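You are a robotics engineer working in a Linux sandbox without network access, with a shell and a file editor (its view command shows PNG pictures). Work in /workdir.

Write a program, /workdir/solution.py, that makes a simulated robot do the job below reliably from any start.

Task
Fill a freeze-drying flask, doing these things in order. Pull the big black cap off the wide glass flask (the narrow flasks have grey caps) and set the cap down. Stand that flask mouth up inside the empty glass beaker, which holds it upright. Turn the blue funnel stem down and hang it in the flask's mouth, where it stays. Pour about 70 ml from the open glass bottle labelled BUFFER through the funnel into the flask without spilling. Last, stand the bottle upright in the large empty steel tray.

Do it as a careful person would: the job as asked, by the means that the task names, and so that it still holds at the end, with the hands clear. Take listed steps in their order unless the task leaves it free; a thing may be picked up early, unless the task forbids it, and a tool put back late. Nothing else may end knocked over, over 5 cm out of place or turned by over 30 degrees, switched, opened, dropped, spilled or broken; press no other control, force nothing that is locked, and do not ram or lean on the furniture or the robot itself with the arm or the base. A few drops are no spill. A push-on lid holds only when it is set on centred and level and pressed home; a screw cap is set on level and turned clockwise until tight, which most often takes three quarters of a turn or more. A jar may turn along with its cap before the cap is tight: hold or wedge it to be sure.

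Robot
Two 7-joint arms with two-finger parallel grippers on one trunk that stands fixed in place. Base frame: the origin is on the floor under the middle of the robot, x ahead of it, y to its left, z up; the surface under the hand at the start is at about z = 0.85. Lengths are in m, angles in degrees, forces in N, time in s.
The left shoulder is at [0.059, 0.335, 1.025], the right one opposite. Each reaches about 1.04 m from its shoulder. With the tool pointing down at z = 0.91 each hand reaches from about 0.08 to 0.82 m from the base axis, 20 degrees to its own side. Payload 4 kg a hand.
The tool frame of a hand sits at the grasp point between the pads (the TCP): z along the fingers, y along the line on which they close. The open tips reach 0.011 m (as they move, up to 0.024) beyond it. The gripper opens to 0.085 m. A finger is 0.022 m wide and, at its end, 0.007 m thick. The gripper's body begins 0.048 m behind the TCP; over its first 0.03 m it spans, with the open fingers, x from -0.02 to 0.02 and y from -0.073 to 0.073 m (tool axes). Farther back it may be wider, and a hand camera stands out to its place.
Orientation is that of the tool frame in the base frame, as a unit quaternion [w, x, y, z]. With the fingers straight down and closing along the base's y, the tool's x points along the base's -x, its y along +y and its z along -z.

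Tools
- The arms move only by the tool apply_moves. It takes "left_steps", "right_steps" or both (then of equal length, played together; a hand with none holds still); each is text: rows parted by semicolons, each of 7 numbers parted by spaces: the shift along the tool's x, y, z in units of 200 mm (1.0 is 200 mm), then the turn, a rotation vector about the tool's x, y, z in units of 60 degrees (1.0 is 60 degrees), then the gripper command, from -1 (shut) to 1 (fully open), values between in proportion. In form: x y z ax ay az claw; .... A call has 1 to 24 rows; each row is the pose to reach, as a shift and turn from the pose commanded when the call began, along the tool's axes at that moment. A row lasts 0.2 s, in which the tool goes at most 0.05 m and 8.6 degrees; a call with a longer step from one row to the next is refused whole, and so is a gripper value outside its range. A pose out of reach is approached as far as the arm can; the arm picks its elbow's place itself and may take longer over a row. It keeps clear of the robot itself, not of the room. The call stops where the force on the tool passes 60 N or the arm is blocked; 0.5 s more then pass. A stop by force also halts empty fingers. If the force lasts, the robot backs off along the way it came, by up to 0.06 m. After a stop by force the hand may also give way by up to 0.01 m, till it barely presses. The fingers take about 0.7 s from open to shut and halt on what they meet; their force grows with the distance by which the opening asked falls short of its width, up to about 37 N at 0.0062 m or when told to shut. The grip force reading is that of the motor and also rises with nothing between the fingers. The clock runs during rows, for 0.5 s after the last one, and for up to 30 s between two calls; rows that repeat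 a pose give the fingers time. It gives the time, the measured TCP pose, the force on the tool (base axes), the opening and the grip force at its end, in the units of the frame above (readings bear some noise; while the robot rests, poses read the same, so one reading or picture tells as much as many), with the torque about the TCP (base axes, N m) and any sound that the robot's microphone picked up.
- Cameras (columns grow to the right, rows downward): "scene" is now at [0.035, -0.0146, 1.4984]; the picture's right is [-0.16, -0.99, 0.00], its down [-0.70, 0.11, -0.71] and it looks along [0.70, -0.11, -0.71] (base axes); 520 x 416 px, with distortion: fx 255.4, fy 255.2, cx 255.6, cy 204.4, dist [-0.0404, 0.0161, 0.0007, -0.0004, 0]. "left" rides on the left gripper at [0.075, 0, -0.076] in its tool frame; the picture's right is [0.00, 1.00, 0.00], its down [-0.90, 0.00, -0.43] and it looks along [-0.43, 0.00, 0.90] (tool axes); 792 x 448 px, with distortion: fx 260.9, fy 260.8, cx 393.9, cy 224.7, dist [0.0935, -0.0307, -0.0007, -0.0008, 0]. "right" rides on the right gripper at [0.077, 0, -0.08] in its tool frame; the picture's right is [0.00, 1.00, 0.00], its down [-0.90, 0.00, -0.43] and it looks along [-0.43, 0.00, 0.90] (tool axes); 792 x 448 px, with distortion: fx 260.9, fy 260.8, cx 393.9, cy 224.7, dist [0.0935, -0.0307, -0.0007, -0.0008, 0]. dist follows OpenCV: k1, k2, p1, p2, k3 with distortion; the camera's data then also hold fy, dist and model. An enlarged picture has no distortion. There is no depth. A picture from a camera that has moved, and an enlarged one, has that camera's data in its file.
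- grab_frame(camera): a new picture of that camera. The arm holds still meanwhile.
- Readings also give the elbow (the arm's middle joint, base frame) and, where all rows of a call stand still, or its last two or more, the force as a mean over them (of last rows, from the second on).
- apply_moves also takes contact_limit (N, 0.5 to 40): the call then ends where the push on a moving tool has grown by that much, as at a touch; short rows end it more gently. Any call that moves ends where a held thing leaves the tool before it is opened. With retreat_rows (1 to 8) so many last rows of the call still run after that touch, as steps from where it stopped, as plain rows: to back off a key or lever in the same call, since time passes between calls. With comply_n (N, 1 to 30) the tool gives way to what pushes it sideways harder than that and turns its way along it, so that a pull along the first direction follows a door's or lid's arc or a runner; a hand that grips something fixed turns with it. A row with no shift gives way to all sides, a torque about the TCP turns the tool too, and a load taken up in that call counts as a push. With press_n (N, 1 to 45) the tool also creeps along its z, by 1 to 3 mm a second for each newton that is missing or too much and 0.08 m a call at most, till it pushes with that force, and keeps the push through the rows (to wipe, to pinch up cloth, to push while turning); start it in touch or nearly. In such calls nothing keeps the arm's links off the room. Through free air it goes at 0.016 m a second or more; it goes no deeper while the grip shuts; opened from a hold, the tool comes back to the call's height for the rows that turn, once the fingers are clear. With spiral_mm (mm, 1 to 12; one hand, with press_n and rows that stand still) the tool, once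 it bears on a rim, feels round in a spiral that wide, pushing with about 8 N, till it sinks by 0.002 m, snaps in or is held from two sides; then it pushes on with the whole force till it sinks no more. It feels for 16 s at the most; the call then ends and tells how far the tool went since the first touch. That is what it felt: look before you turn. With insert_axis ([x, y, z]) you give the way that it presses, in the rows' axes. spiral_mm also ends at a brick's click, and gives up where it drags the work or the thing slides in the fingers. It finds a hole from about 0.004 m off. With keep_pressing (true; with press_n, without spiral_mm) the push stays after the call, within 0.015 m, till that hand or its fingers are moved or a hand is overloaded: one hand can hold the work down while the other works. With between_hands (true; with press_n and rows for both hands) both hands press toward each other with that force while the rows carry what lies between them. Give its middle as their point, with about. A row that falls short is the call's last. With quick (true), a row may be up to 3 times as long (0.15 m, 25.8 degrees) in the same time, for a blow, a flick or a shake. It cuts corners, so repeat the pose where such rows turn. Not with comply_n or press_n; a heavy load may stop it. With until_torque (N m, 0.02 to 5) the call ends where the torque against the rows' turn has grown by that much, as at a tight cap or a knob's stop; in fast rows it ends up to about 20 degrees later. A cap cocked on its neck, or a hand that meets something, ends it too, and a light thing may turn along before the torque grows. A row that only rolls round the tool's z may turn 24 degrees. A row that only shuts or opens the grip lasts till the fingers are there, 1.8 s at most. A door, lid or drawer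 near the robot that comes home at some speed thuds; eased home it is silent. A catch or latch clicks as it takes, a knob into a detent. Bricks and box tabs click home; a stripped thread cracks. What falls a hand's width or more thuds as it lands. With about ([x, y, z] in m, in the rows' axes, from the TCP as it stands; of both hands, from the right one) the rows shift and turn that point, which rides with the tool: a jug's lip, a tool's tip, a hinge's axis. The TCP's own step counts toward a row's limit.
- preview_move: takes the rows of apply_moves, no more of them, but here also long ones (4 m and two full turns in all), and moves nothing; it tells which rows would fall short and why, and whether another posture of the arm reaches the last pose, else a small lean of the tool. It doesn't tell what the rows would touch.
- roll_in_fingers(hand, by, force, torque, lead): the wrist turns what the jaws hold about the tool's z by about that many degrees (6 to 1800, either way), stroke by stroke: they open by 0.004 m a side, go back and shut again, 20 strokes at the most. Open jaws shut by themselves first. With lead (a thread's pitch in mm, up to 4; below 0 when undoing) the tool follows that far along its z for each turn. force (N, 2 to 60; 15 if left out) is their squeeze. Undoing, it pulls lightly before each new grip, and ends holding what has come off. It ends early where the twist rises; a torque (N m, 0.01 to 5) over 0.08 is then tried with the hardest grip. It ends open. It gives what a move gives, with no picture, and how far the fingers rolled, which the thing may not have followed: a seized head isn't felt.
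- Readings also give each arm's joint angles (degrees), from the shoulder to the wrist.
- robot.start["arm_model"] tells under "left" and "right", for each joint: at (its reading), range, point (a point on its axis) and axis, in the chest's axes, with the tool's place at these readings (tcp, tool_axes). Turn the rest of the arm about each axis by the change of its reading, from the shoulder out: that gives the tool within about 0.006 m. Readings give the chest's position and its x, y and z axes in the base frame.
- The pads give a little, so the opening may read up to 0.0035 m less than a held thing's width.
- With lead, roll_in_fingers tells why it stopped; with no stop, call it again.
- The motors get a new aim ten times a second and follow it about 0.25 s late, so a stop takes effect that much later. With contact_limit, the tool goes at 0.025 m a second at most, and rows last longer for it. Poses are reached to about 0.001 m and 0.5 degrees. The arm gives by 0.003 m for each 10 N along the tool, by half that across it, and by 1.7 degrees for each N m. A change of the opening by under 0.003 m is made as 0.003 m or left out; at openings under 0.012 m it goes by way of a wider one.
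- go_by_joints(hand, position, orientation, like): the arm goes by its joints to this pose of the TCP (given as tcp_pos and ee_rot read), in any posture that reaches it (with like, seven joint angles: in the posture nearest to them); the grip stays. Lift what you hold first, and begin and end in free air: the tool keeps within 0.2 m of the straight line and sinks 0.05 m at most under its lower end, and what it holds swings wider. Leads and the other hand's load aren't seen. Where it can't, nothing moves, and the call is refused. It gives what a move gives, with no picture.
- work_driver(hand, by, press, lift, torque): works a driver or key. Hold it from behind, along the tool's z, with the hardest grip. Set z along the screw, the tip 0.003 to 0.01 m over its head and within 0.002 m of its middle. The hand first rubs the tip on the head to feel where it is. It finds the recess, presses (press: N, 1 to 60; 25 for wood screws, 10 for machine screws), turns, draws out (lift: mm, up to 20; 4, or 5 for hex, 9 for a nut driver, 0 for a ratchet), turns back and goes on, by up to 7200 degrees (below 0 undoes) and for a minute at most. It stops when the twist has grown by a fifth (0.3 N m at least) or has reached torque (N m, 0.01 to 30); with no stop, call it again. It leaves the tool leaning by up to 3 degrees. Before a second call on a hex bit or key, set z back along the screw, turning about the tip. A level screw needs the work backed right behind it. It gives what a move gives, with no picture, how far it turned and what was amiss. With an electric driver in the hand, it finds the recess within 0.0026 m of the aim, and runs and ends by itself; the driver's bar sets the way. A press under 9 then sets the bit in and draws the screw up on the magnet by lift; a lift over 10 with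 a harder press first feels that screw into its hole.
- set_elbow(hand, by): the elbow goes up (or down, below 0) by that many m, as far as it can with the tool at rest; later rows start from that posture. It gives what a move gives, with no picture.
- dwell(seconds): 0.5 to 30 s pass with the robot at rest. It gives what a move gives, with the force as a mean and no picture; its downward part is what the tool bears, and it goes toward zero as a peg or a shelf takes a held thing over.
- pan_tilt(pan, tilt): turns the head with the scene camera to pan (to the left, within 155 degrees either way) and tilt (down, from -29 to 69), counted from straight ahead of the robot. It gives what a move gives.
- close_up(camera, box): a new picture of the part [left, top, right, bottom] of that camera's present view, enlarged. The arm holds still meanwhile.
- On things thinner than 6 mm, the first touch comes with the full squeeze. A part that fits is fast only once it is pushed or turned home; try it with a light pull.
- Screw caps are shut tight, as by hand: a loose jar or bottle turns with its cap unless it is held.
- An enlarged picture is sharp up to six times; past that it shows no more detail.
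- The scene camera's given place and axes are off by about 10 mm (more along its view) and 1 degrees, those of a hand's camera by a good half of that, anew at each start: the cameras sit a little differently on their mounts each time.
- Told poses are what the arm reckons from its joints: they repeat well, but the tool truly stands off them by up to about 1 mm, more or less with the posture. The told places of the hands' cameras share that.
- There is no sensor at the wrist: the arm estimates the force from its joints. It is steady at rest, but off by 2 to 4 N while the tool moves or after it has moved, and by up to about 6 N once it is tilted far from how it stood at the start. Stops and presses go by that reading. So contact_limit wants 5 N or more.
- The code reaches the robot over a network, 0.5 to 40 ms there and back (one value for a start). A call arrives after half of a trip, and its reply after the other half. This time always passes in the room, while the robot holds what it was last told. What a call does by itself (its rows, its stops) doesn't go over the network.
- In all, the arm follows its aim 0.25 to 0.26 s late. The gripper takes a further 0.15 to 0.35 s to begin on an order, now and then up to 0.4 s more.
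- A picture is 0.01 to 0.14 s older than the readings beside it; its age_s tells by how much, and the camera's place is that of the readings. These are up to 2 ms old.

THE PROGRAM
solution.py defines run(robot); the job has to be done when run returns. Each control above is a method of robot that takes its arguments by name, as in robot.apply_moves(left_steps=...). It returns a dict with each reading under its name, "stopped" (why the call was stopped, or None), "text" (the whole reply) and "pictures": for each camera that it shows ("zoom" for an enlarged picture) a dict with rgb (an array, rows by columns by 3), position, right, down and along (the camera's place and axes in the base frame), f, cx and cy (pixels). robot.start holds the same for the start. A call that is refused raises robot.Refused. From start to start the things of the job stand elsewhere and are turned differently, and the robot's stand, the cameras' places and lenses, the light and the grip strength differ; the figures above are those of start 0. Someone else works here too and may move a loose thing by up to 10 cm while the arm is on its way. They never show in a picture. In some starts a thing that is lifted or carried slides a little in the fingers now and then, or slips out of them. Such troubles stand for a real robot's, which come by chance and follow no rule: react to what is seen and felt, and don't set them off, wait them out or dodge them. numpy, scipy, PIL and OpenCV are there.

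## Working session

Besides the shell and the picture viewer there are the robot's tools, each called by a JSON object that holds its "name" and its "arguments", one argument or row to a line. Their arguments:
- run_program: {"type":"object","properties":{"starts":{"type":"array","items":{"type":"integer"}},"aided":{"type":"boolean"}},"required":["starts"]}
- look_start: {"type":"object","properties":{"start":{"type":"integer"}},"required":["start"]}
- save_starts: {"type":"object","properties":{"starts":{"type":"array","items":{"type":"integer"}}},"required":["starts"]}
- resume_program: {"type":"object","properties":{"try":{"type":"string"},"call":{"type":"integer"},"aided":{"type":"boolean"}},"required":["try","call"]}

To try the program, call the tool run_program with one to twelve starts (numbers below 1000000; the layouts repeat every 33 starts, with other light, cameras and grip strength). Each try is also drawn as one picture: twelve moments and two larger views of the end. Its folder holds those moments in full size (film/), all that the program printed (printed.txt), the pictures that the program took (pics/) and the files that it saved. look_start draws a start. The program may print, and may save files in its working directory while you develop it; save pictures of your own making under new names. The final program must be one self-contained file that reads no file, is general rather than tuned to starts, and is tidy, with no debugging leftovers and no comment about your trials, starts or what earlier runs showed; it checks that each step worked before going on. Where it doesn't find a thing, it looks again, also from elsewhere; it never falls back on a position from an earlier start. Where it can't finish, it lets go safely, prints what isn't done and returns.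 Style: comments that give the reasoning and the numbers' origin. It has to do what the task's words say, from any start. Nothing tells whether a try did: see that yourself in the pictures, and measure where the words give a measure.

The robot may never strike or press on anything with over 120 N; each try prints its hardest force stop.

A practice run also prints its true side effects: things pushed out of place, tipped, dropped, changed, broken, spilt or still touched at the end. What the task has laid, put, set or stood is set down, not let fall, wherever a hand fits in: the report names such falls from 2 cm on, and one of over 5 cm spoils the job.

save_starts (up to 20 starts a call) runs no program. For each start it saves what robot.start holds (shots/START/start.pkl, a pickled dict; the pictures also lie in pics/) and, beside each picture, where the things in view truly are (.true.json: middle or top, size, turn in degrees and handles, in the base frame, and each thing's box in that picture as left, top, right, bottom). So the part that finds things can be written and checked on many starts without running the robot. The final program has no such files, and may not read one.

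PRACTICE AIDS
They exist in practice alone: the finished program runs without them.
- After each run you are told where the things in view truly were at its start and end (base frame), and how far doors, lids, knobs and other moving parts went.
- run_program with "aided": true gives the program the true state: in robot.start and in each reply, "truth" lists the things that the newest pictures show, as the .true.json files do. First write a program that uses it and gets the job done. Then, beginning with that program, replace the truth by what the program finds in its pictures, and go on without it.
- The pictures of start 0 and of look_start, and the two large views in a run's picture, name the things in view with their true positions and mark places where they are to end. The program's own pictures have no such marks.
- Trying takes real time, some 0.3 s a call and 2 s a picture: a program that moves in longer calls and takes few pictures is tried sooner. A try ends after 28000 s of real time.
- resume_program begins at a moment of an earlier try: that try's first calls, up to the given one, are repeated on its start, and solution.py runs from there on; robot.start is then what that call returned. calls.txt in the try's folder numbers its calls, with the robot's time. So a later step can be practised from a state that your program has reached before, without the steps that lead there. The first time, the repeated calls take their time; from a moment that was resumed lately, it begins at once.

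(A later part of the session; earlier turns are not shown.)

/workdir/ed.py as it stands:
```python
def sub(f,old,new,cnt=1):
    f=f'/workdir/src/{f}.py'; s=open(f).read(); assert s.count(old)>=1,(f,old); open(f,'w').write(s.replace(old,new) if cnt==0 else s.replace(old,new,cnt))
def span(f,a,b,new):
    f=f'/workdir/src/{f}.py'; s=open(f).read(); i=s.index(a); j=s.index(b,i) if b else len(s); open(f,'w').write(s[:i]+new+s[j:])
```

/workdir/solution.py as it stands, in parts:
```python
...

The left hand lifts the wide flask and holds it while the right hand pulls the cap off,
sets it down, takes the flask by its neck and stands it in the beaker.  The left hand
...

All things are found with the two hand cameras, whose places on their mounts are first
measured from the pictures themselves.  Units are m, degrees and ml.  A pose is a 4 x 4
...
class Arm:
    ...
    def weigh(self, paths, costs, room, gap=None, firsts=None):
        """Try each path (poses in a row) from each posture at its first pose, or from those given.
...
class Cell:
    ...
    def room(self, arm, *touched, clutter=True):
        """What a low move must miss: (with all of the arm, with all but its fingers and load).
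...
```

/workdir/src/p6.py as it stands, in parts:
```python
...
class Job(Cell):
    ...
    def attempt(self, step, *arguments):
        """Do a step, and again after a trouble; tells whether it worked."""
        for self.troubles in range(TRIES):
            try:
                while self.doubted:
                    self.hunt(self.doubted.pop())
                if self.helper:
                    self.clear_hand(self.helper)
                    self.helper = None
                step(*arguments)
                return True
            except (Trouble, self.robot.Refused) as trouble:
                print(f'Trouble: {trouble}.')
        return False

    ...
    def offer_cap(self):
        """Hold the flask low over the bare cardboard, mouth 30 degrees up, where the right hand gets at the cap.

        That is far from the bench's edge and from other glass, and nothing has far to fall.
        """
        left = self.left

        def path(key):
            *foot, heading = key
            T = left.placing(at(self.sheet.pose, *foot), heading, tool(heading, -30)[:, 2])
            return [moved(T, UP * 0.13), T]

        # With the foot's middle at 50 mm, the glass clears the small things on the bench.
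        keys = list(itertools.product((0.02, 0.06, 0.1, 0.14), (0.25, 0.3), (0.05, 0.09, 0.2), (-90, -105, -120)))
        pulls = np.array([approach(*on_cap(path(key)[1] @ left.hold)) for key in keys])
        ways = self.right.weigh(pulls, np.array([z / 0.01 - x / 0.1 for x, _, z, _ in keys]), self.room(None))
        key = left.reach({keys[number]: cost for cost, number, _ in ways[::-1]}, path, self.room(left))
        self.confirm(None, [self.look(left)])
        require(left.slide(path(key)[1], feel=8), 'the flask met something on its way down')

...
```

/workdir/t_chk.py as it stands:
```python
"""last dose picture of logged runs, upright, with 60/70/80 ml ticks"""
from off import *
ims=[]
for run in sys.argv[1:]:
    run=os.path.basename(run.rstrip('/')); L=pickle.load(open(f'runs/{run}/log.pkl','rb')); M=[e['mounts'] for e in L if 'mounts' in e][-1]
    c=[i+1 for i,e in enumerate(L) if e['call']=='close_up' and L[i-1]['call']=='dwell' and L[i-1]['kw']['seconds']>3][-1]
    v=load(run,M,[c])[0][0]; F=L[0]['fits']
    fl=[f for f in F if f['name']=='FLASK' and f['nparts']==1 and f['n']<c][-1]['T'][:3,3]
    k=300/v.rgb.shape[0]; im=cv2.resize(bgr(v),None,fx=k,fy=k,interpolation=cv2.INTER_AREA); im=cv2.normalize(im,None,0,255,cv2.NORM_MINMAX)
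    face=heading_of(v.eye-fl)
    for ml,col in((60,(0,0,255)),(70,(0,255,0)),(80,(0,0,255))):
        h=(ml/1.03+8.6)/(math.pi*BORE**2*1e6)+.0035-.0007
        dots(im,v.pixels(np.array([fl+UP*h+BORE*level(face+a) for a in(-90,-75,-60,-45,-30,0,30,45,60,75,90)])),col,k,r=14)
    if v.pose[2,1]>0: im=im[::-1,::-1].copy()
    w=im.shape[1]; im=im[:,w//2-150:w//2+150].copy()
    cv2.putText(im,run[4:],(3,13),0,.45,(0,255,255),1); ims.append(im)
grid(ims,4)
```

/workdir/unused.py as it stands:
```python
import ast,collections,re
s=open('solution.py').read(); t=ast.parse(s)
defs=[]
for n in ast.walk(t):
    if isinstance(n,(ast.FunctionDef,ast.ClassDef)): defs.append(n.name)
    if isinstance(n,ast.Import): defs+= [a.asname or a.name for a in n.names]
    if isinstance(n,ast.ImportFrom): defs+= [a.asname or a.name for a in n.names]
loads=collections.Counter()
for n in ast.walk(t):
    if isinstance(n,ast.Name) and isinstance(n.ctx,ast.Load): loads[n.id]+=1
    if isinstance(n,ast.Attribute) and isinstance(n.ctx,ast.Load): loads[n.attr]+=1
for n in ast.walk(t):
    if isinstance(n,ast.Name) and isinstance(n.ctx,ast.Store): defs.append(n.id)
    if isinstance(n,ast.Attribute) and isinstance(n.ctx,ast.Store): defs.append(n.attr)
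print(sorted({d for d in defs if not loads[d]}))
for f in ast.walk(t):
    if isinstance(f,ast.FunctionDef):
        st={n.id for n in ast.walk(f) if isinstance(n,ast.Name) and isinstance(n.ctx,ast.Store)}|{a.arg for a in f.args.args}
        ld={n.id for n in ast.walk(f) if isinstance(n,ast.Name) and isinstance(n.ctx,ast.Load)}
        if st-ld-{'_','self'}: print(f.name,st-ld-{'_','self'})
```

```bash
cd /workdir && cp -r src tmp/src_v7 && python t_chk.py runs/029_* && python show.py 029_start3009 104 119 | cut -c1-170 | tail -22 && python show.py 029_start3009 168 181 | cut -c1-170 | tail -22 && python show.py 029_start3011 150 162 | cut -c1-170 | tail -18 && python show.py 029_start3015 152 161 | cut -c1-170 | tail -10
```

```text
   f81 BEAKER fit<settle<confirm [107] s [0.74 0.3 ] c [0.4 0.9] d [ 1.8 -0.6 -0. ] 0.0° err 
   f82 FUNNEL fit<settle<find [107] s [0.59] c [1.] d [ 0.1 -0.6  0. ] 0.0° err 
   f83 FUNNEL fit<settle<<genexp [107] s [0.59] c [1.] d [-1.9 -1.3 -0. ] 0.0° err 
   f87 BOTTLE fit<settle<confirm [107] s [0. 0.] c [0. 0.] d [0. 0. 0.] 0.0° err 
108 apply l t251 [0.476 0.16  1.021] g0.0504 F [ 0 -1  0]  
   f88 CAP fit<settle<confirm [109] s [0.] c [0.] d [0. 0. 0.] 0.0° err 
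   f89 BEAKER fit<settle<confirm [109] s [0. 0.] c [0. 0.] d [0. 0. 0.] 0.0° err 
   f90 FUNNEL fit<settle<find [109] s [0.56] c [1.] d [-0.3 -0.8 -0. ] 0.0° err 
   f91 FUNNEL fit<settle<<genexp [109] s [0.56] c [1.] d [-0.3 -0.8 -0. ] 0.0° err 
   f95 BOTTLE fit<settle<confirm [109] s [0. 0.] c [0. 0.] d [0. 0. 0.] 0.0° err 
110 apply l t255 [0.477 0.159 0.953] g0.0504 F [0 0 1]  
111 apply l t257 [0.477 0.159 0.953] g0.0185 F [0 0 1]  
112 apply l t258 [0.478 0.159 0.983] g0.0160 F [0 1 0]  
113 dwell r t260 [ 0.3  -0.56  1.22] g0.0748 F [0 1 0]  
   f96 FUNNEL fit<<genexp<best_of [114] s [0.19] c [0.7] d [ 6.8 -0.5 -2. ] 6.1° err 
   f97 FUNNEL fit<<genexp<best_of [114] s [0.48] c [0.8] d [ -3.2  -0.2 -20.2] 3.2° err 
   f98 FUNNEL fit<<genexp<best_of [114] s [0.51] c [0.8] d [ -9.9  -0.7 -20.7] 4.2° err 
115 apply l t261 [0.478 0.159 0.98 ] g0.0160 F [0 1 1] stopped in row 1 (left hand): the force  
116 dwell r t263 [ 0.3  -0.56  1.22] g0.0748 F [0 1 0]  
117 apply l t264 [0.478 0.159 0.98 ] g0.0501 F [0 1 1]  
118 apply l t266 [0.477 0.159 1.022] g0.0501 F [-1  0  0]  
119 apply l t266 [0.477 0.159 1.044] g0.0501 F [ 2 -1 -1]  
168 go_by l t357 [0.447 0.737 1.317] g0.0501 F [1 3 0]  
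169 go_by l t360 [0.3  0.56 1.22] g0.0501 F [ 1  2 -1]  
170 go_by r t363 [ 0.453 -0.493  1.062] g0.0241 F [-1  0  0]  
171 apply r t365 [ 0.453 -0.492  1.062] g0.0851 F [-1 -1  0]  
   f165 CAP fit<settle<confirm [172] s [0.58] c [0.6] d [0.  0.5 0. ] 0.0° err 
   f166 BEAKER fit<settle<confirm [172] s [0.52 0.51] c [0.7 1. ] d [0.3 0.8 0. ] 0.0° err 
   f167 BOTTLE fit<settle<find [172] s [0.9  0.49] c [1. 1.] d [-1.5 -1.7  0.1] 0.0° err 
   f168 BOTTLE fit<settle<<genexp [172] s [0.9  0.49] c [1. 1.] d [-1.5 -1.7  0.1] 0.0° err 
173 apply r t367 [ 0.47  -0.463  0.952] g0.0851 F [-1  0  1]  
   f172 CAP fit<settle<confirm [174] s [0.69] c [0.5] d [ 0.1 -0.4 -0. ] 0.0° err 
   f173 BEAKER fit<settle<confirm [174] s [0.53 0.63] c [0.7 0.9] d [ 0.8  0.8 -0.2] 0.0° err 
   f174 BOTTLE fit<settle<find [174] s [0.75 0.48] c [1. 1.] d [ 0.  -0.4 -0. ] 0.0° err 
   f175 BOTTLE fit<settle<<genexp [174] s [0.75 0.49] c [1. 1.] d [ 0.  -0.1 -0. ] 0.0° err 
175 apply r t372 [ 0.506 -0.399  0.912] g0.0851 F [-1 -1  0]  
176 apply r t374 [ 0.507 -0.399  0.912] g0.0689 F [-1 -2  1]  
177 apply r t375 [ 0.506 -0.399  0.942] g0.0689 F [-2  0 -5]  
   f179 BOTTLE fit<<genexp<best_of [178] s [0.65 0.24] c [1.  0.6] d [-0.1 -0.2  0. ] 8.6° err 
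   f180 BOTTLE fit<<genexp<best_of [178] s [0.65 0.4 ] c [1.  0.6] d [ 0.3  1.5 -0.4] 1.3° err 
   f181 BOTTLE fit<<genexp<best_of [178] s [0.65 0.42] c [1.  0.6] d [ 0.8  2.4 -0.7] 6.6° err 
179 apply r t377 [ 0.506 -0.398  1.094] g0.0185 F [-1 -1 -1] stopped in row 7 (right hand): the held  thud
180 dwell r t379 [ 0.506 -0.399  1.094] g0.0000 F [-1 -1  0]  
181 apply r t381 [ 0.506 -0.399  1.094] g0.0851 F [-1 -1  0]  
   f147 BEAKER fit<settle<confirm [152] s [0.7  0.58] c [0.7 1. ] d [ 1.5  1.1 -0.2] 0.0° err 
   f148 BOTTLE fit<settle<find [152] s [0.87 0.54] c [1. 1.] d [-0.4 -0.2 -0. ] 0.0° err 
   f149 BOTTLE fit<settle<<genexp [152] s [0.87 0.54] c [1. 1.] d [-0.4 -0.3 -0. ] 0.0° err 
153 apply r t338 [ 0.496 -0.282  0.952] g0.0851 F [ 3 -6  0]  
   f153 CAP fit<settle<confirm [154] s [0.64] c [0.9] d [-0.9 -3.3 -0.4] 0.0° err 
   f154 BEAKER fit<settle<confirm [154] s [0.41 0.34] c [0.7 1. ] d [-0.4 -0.5  0. ] 0.0° err 
   f155 BOTTLE fit<settle<find [154] s [0.69 0.46] c [1. 1.] d [-0.3 -1.3 -0. ] 0.0° err 
   f156 BOTTLE fit<settle<<genexp [154] s [0.69 0.46] c [1. 1.] d [-0.4  0.7 -0.2] 0.0° err 
155 apply r t342 [ 0.516 -0.212  0.913] g0.0851 F [ 1 -6  2]  
156 apply r t344 [ 0.516 -0.212  0.913] g0.0676 F [ 1 -6  2]  
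157 apply r t346 [ 0.516 -0.212  0.943] g0.0672 F [ 3 -4  0]  
   f160 BOTTLE fit<<genexp<best_of [158] s [0.12 0.04] c [1.  0.5] d [-0.4 -1.3 -1.8] 2.7° err 
   f180 BOTTLE fit<<genexp<best_of [158] s [0.86 0.  ] c [1. 0.] d [ 0.1 -0.   0.3] 0.3° err 
   f211 BOTTLE fit<<genexp<best_of [158] s [0.86 0.  ] c [1. 0.] d [ -3.8 -14.5  -7.8] 13.1° err 
159 apply r t354 [ 0.516 -0.212  0.943] g0.0672 F [ 3 -4  0] stopped in row 1 (right hand): the force 
160 dwell r t356 [ 0.516 -0.212  0.943] g0.0672 F [ 3 -4 -1]  
161 apply r t358 [ 0.516 -0.212  0.943] g0.0851 F [ 3 -4  0]  
162 apply r t359 [ 0.496 -0.285  0.952] g0.0851 F [ 2 -4  1]  
   f156 BOTTLE fit<settle<<genexp [154] s [0.75 0.44] c [1. 1.] d [-0.5 -1.6 -0.4] 0.0° err 
155 apply r t351 [ 0.527 -0.388  0.912] g0.0848 F [-2  0  2]  
156 apply r t353 [ 0.528 -0.388  0.912] g0.0686 F [-3  1  3]  
157 apply r t354 [ 0.527 -0.388  0.943] g0.0686 F [-4  1 -2]  
   f160 BOTTLE fit<<genexp<best_of [158] s [0.36 0.26] c [1.  0.5] d [ 0.6  0.1 -2. ] 3.3° err 
   f161 BOTTLE fit<<genexp<best_of [158] s [0.74 0.39] c [1.  0.6] d [ 1.2  0.2 -1. ] 0.2° err 
   f162 BOTTLE fit<<genexp<best_of [158] s [0.74 0.4 ] c [1.  0.6] d [ 2.3 -1.6 -1.6] 7.3° err 
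159 apply r t356 [ 0.527 -0.387  1.064] g0.0000 F [-3  1  0] stopped in row 6 (right hand): the held  
160 dwell r t358 [ 0.527 -0.387  1.064] g0.0000 F [-3  0  0]  
161 apply r t360 [ 0.527 -0.387  1.064] g0.0848 F [-3  0  0]  
```

View /workdir/tmp/s.png

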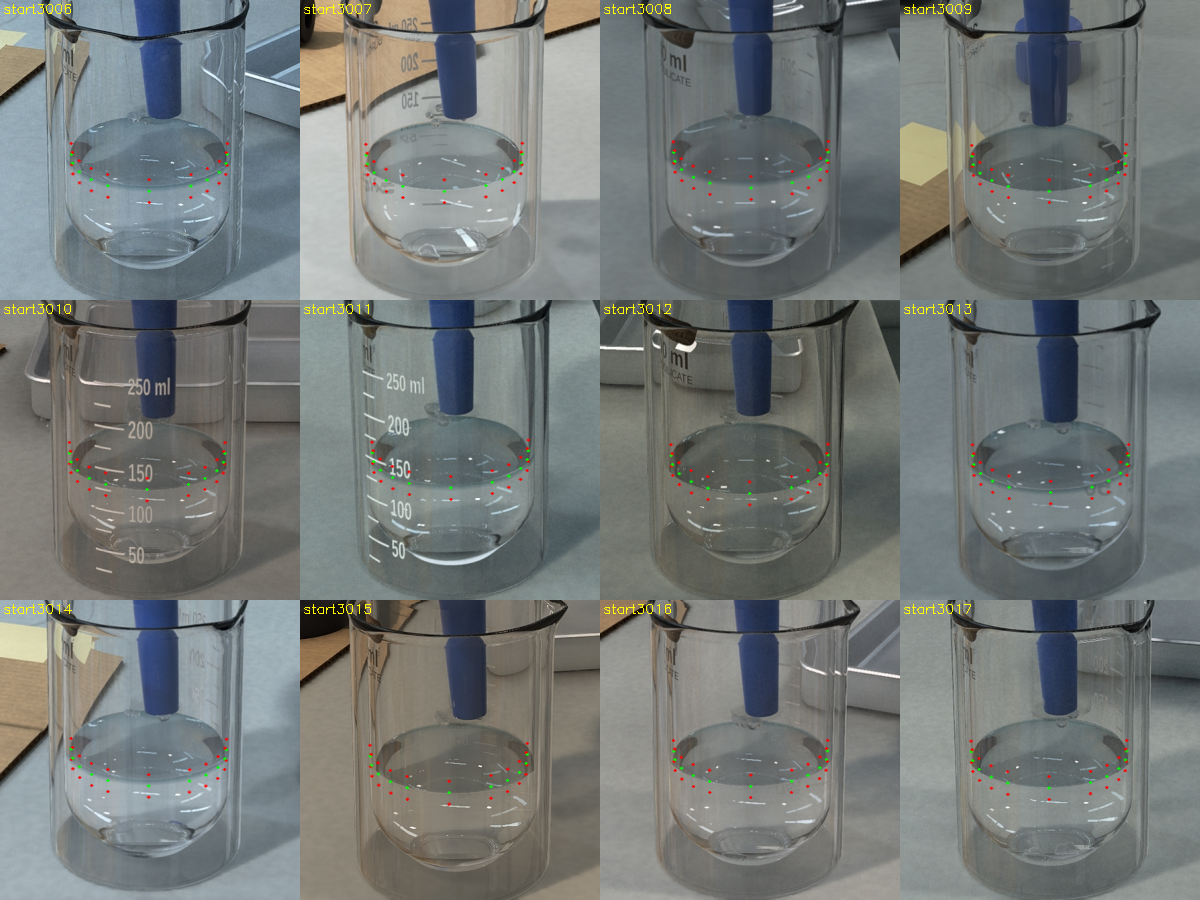

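```bash
cd /workdir && python - <<'EOF'
from ed import *
sub('p6','''            except (Trouble, self.robot.Refused) as trouble:
''','''            except (Trouble, self.robot.Refused, ValueError, cv2.error) as trouble:     # last two: a useless picture
''')
span('p1','The left hand lifts the wide flask','All things are found','''The left hand lifts the wide flask and holds it low over the bench while the right hand
pulls the cap off.  The right hand sets the cap down, takes the flask by its neck and
stands it in the beaker.  The left hand lifts the funnel by its stem and passes it to the
right hand, which pinches its wall and hangs it in the flask.  The right hand pours while
the left camera reads the level, and then stands the bottle in the tray.

''')
sub('p6','''        ways = self.right.weigh(pulls, np.array([z / 0.01 - x / 0.1 for x, _, z, _ in keys]), self.room(None))
''','''        # Each place costs what the right hand's best way to it does; low counts most, far from the edge next.
        ways = self.right.weigh(pulls, np.array([z / 0.01 - x / 0.1 for x, _, z, _ in keys]), self.room(None))
''')
EOF
sh mk.sh final && python unused.py; awk 'length>120{print FILENAME": "FNR}' solution.py; grep -n -i "open(\|pickle\|truth\|start [0-9]\|trial\|debug\|earlier\|\brun [0-9]" solution.py; grep -n "print(" solution.py; sed -n '/^def require/,/^    def pick/p' src/p6.py; sed -n '/    def meet/,/    def aim/p' src/p6.py; sed -n '/    def take_flask/,/    def over_beaker/p' src/p6.py
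```

```text
1978 solution.py
['_', 'run']
seen_from {'eye'}
1493:                print(f'Trouble: {trouble}.')
1976:        print('Not done:', '; '.join(undone))
1978:        print(f'Done; the flask holds about {job.amounts()[-1]:.0f} ml.')
def require(condition, otherwise):
    if not condition:
        raise Trouble(otherwise)


def approach(T, back):
    """The path to a grasp in a handover: a far look, a near look, the grasp."""
    return [moved(T, back * 0.13), moved(T, back * 0.06), T]


def on_cap(flask):
    """The grasp of the cap's boss on a flask at this pose, and the way back.  The tips stop 5 mm over the skirt."""
    return pose(at(flask, 0, 0, 0.155), axes_of(-flask[:3, 2], UP)), flask[:3, 2]


def on_neck(flask):
    """The grasp of the neck alone, since pads that touch the shoulder squeeze the flask out, and the way back.

    It is 40 degrees off the axis: the camera then looks along that, and the hand stands the flask up at pitch 50.
    """
    axis = flask[:3, 2]
    over = unit(UP - axis * axis[2])
    fingers = -axis * math.cos(math.radians(40)) + over * math.sin(math.radians(40))
    return pose(at(flask, 0, 0, 0.1285) - over * 0.004, axes_of(fingers, UP)), axis


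class Job(Cell):
    """The steps.  Each raises Trouble where a check fails, and can take up from where that left it."""

    def __init__(self, robot):
        super().__init__(robot)
        self.tilt = 56.0                  # the farthest so far; up to 56 even a bottle three quarters full keeps all
        self.helper = None                # a hand that fetches something for the other
        self.levels = []                  # the readings of the flask, as (tilt, ml)

    def attempt(self, step, *arguments):
        """Do a step, and again after a trouble; tells whether it worked."""
        for self.troubles in range(TRIES):
            try:
                while self.doubted:
                    self.hunt(self.doubted.pop())
                if self.helper:
                    self.clear_hand(self.helper)
                    self.helper = None
                step(*arguments)
                return True
            except (Trouble, self.robot.Refused, ValueError, cv2.error) as trouble:     # last two: a useless picture
                print(f'Trouble: {trouble}.')
        return False

    def pick(self, arm, thing, grasps):
    def meet(self, grasp, opening, thing, width):
        """The right hand grips what the left holds.  `grasp` gives its pose and the way back from it."""
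        left, right = self.left, self.right

        def path(_=None):
            return approach(*grasp())

        right.reach({0: 0}, path, self.room(None))
        right.set_opening(opening)
        for leg in (1, 2):
            views = [self.look(left), self.look(right)]
            if thing is self.cap:         # that one is low among the things
                self.confirm(None, views)
            if not (self.gauge(left, views) and right.slide(path()[leg], feel=8)):
                break
        else:
            if right.grip(thing, width, left.load.pose @ pose([0, 0, CAP_SEAT * (thing is self.cap)])):
                return
        right.slide(path()[0])
        raise Trouble(f'the right hand could not take the {thing.name}')

    def aim(self, path, key, check, target):
    def take_flask(self):
        """Have the flask in the left hand, and the right one out of its way."""
        if self.right.load is self.flask:
            self.put_away(self.right)
        if self.left.load is not self.flask:
            self.take(self.left, self.flask, self.flask_grasps)
        self.park(self.right)

    def offer_cap(self):
        """Hold the flask low over the bare cardboard, mouth 30 degrees up, where the right hand gets at the cap.

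        That is far from the bench's edge and from other glass, and nothing has far to fall.
        """
        left = self.left

        def path(key):
            *foot, heading = key
            T = left.placing(at(self.sheet.pose, *foot), heading, tool(heading, -30)[:, 2])
            return [moved(T, UP * 0.13), T]

        # With the foot's middle at 50 mm, the glass clears the small things on the bench.
        keys = list(itertools.product((0.02, 0.06, 0.1, 0.14), (0.25, 0.3), (0.05, 0.09, 0.2), (-90, -105, -120)))
        pulls = np.array([approach(*on_cap(path(key)[1] @ left.hold)) for key in keys])
        # Each place costs what the right hand's best way to it does; low counts most, far from the edge next.
        ways = self.right.weigh(pulls, np.array([z / 0.01 - x / 0.1 for x, _, z, _ in keys]), self.room(None))
        key = left.reach({keys[number]: cost for cost, number, _ in ways[::-1]}, path, self.room(left))
        self.confirm(None, [self.look(left)])
        require(left.slide(path(key)[1], feel=8), 'the flask met something on its way down')

    def offer_neck(self):
        """Hold the flask in front of the trunk, mouth 50 degrees up toward the right."""
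        left = self.left
        left.go(pose([0.48, 0.05, 1.14], tool(-90, math.degrees(math.atan2(left.hold[0, 2], left.hold[2, 2])) - 50)))

    def pull_cap(self):
        left, right, flask, cap = self.left, self.right, self.flask, self.cap
        if flask.shape is FLASK:
            return
        self.take_flask()
        self.offer_cap()
        self.meet(lambda: on_cap(flask.pose), 0.06, cap, 0.036)
        seated, self.sounds = right.pose, ''
        with contextlib.suppress(Trouble):                    # what came of the pull is checked next
            right.shift(flask.axis * 0.036, step=0.004)       # the skirt overlaps the neck by 11 mm
        flask.shape = FLASK
        if not (self.gauge(left, [self.look(left)]) or 'pop' in self.sounds):     # neither bare rim nor sound
            flask.shape = CAPPED_FLASK
            if right.load:
                right.slide(seated, feel=8)
            right.release(0.06)
            cap.pose, cap.lost = None, False
            right.slide(backed(right.pose, 0.13))
            raise Trouble('the cap did not come off')
        right.shift(flask.axis * [0.05, 0.05, 0])             # so that the flask can rise past the cap
        self.offer_neck()

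    def put_cap(self):
        """Stand the cap on the bare corner of the cardboard, away from the bottle, where the hand needs room."""
        just_pulled = bool(self.right.load) and not self.troubles
        if not self.right.load:
            self.take(self.right, self.cap, self.cap_grasps)
        spots = (at(self.sheet.pose, x, y, 0)[:2] for x in (0.05, 0.1, 0.15, 0.2) for y in (0.05, 0.12, 0.19))
        self.put_away(self.right, {tuple(spot): -min(np.linalg.norm(spot - self.bottle.place[:2]), 0.3) / 0.05
                                   for spot in spots}, just_pulled)

    def stand_flask(self):
        left, right, flask, beaker = self.left, self.right, self.flask, self.beaker

        def path(heading):
            T = right.placing(beaker.place + UP * 0.004, heading)     # the beaker's bottom is 4 mm thick
            return [moved(T, UP * 0.17), moved(T, UP * 0.11), T]

        if flask.lost and self.over_beaker(flask) and self.make_sure(self.see_flask, beaker.place + UP * 0.1):
            flask.base, flask.lost = beaker, False
        if flask.base is not beaker:
            if right.load is not flask or self.troubles == TRIES // 2:        # halfway, with a fresh grip
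                self.take_flask()
                self.offer_neck()
                self.meet(lambda: on_neck(flask.pose), 0.075, flask, 0.052)
            if left.load:
                left.release()
                left.slide(backed(left.pose, 0.15))
            self.park(left)
            # The flask may swing between the pads.  With the right hand heading forward, the left
            # camera can see that from the side.
            heading = right.reach({h: abs(h - 15) / 25 for h in range(-30, 151, 15)}, path, self.room(right, beaker))
            self.watch(left, beaker.place + UP * 0.11, 30, heading)
            self.aim(path, heading, lambda views: self.confirm(beaker, views), beaker.place + UP * 0.14)
            require(self.set_down(right, path(heading)[2]) and self.still_there(beaker),
                    'the flask did not go into the beaker')
            right.release(0.075)
            flask.base = beaker
            right.shift(UP * 0.08)
        require(self.make_sure(self.see_flask, beaker.place + UP * 0.1), 'the flask is not seen in the beaker')

    def over_beaker(self, thing):
```

```bash
cd /workdir && ls runs/029_start3017/pics | tail -12; ls runs/029_start3017/pics | wc -l; cat runs/029_start3017/pics/$(ls runs/029_start3017/pics | grep zoom | grep json | tail -1); echo; tail -48 runs/029_start3017/calls.txt | cut -c1-110 | head -24; cat off.py | head -30
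```

```text
270_right.json
270_right.png
272_zoom.json
272_zoom.png
273_right.json
273_right.png
279_zoom.json
279_zoom.png
282_left.json
282_left.png
283_right.json
283_right.png
170
{"position": [0.5348, 0.149, 1.1748], "right": [-0.8657, 0.5006, -0.0021], "down": [0.4205, 0.7249, -0.5457], "along": [-0.2716, -0.4733, -0.838], "f": 686.0, "cx": 391.7, "cy": 383.1, "age_s": 0.112}
191 428.2 s apply_moves
192 432.8 s dwell
193 432.8 s close_up
194 434.3 s apply_moves
195 438.8 s dwell
196 438.8 s close_up
197 440.1 s apply_moves
198 444.6 s dwell
199 444.7 s close_up
200 445.9 s apply_moves
201 450.5 s dwell
202 450.5 s close_up
203 452.0 s apply_moves
204 460.5 s dwell
205 460.5 s close_up
206 461.4 s apply_moves
207 469.9 s dwell
208 470.0 s close_up
209 470.9 s apply_moves
210 479.4 s dwell
211 479.4 s close_up
212 480.3 s apply_moves
213 488.8 s dwell
214 488.9 s close_up
"""offline access to logged runs"""
import sys,pickle,glob,numpy as np,cv2,math,os
sys.path.insert(0,'/workdir/tmp')
os.system('cat /workdir/src/p[1-9].py > /workdir/tmp/prog.py')
import prog as P
from prog import *
np.set_printoptions(precision=4,suppress=True,linewidth=200)
class R:
    Refused=Exception
    def __init__(s,start): s.start=start
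    def grab_frame(s,camera): return {'pictures':{camera:s.pic}}
    def close_up(s,camera,box): return {'pictures':{'zoom':s.pic}}
def load(run,mounts=None,only=None):
    """views (with .side .call .truth .readings), merged truth"""
    L=pickle.load(open(f'/workdir/runs/{run}/log.pkl','rb')); rb=R(L[0]['reply']); cell=Cell(rb); V=[]; truth={}
    if mounts: cell.left.mount,cell.right.mount=mounts['left'],mounts['right']
    for i,e in enumerate(L):
        if 'left_tcp_pos' in e['reply']: cell.readings=e['reply']
        for t in e['reply'].get('truth') or []:
            if 'centre' in t: truth[t['name']]=t
        if e['call'] in('grab_frame','close_up') and (only is None or i+1 in only):
            pic=dict(list(e['pictures'].values())[0]); pic['rgb']=cv2.imdecode(pic['rgb'],1); rb.pic=pic
            arm=getattr(cell,e['kw']['camera']); v=cell.look(arm); v.side=arm.side; v.call=i+1; v.truth=dict(truth); v.readings=cell.readings; v.tool=arm.pose; v.gap=arm.gap; v.zoom=e['call']=='close_up'; V.append(v)
    return V,truth
def bgr(v): return v.rgb[...,::-1].copy()
def dots(im,px,col=(0,255,0),k=1,r=8):
    for q in np.reshape(px,(-1,2)):
        if abs(q).max()<5000: cv2.circle(im,tuple((((q+.5)*k-.5)*16).round().astype(int)),r,col,-1,cv2.LINE_AA,4)
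def grid(ims,cols,out='/workdir/tmp/s.png'):
    H=max(i.shape[0] for i in ims); W=max(i.shape[1] for i in ims)
```

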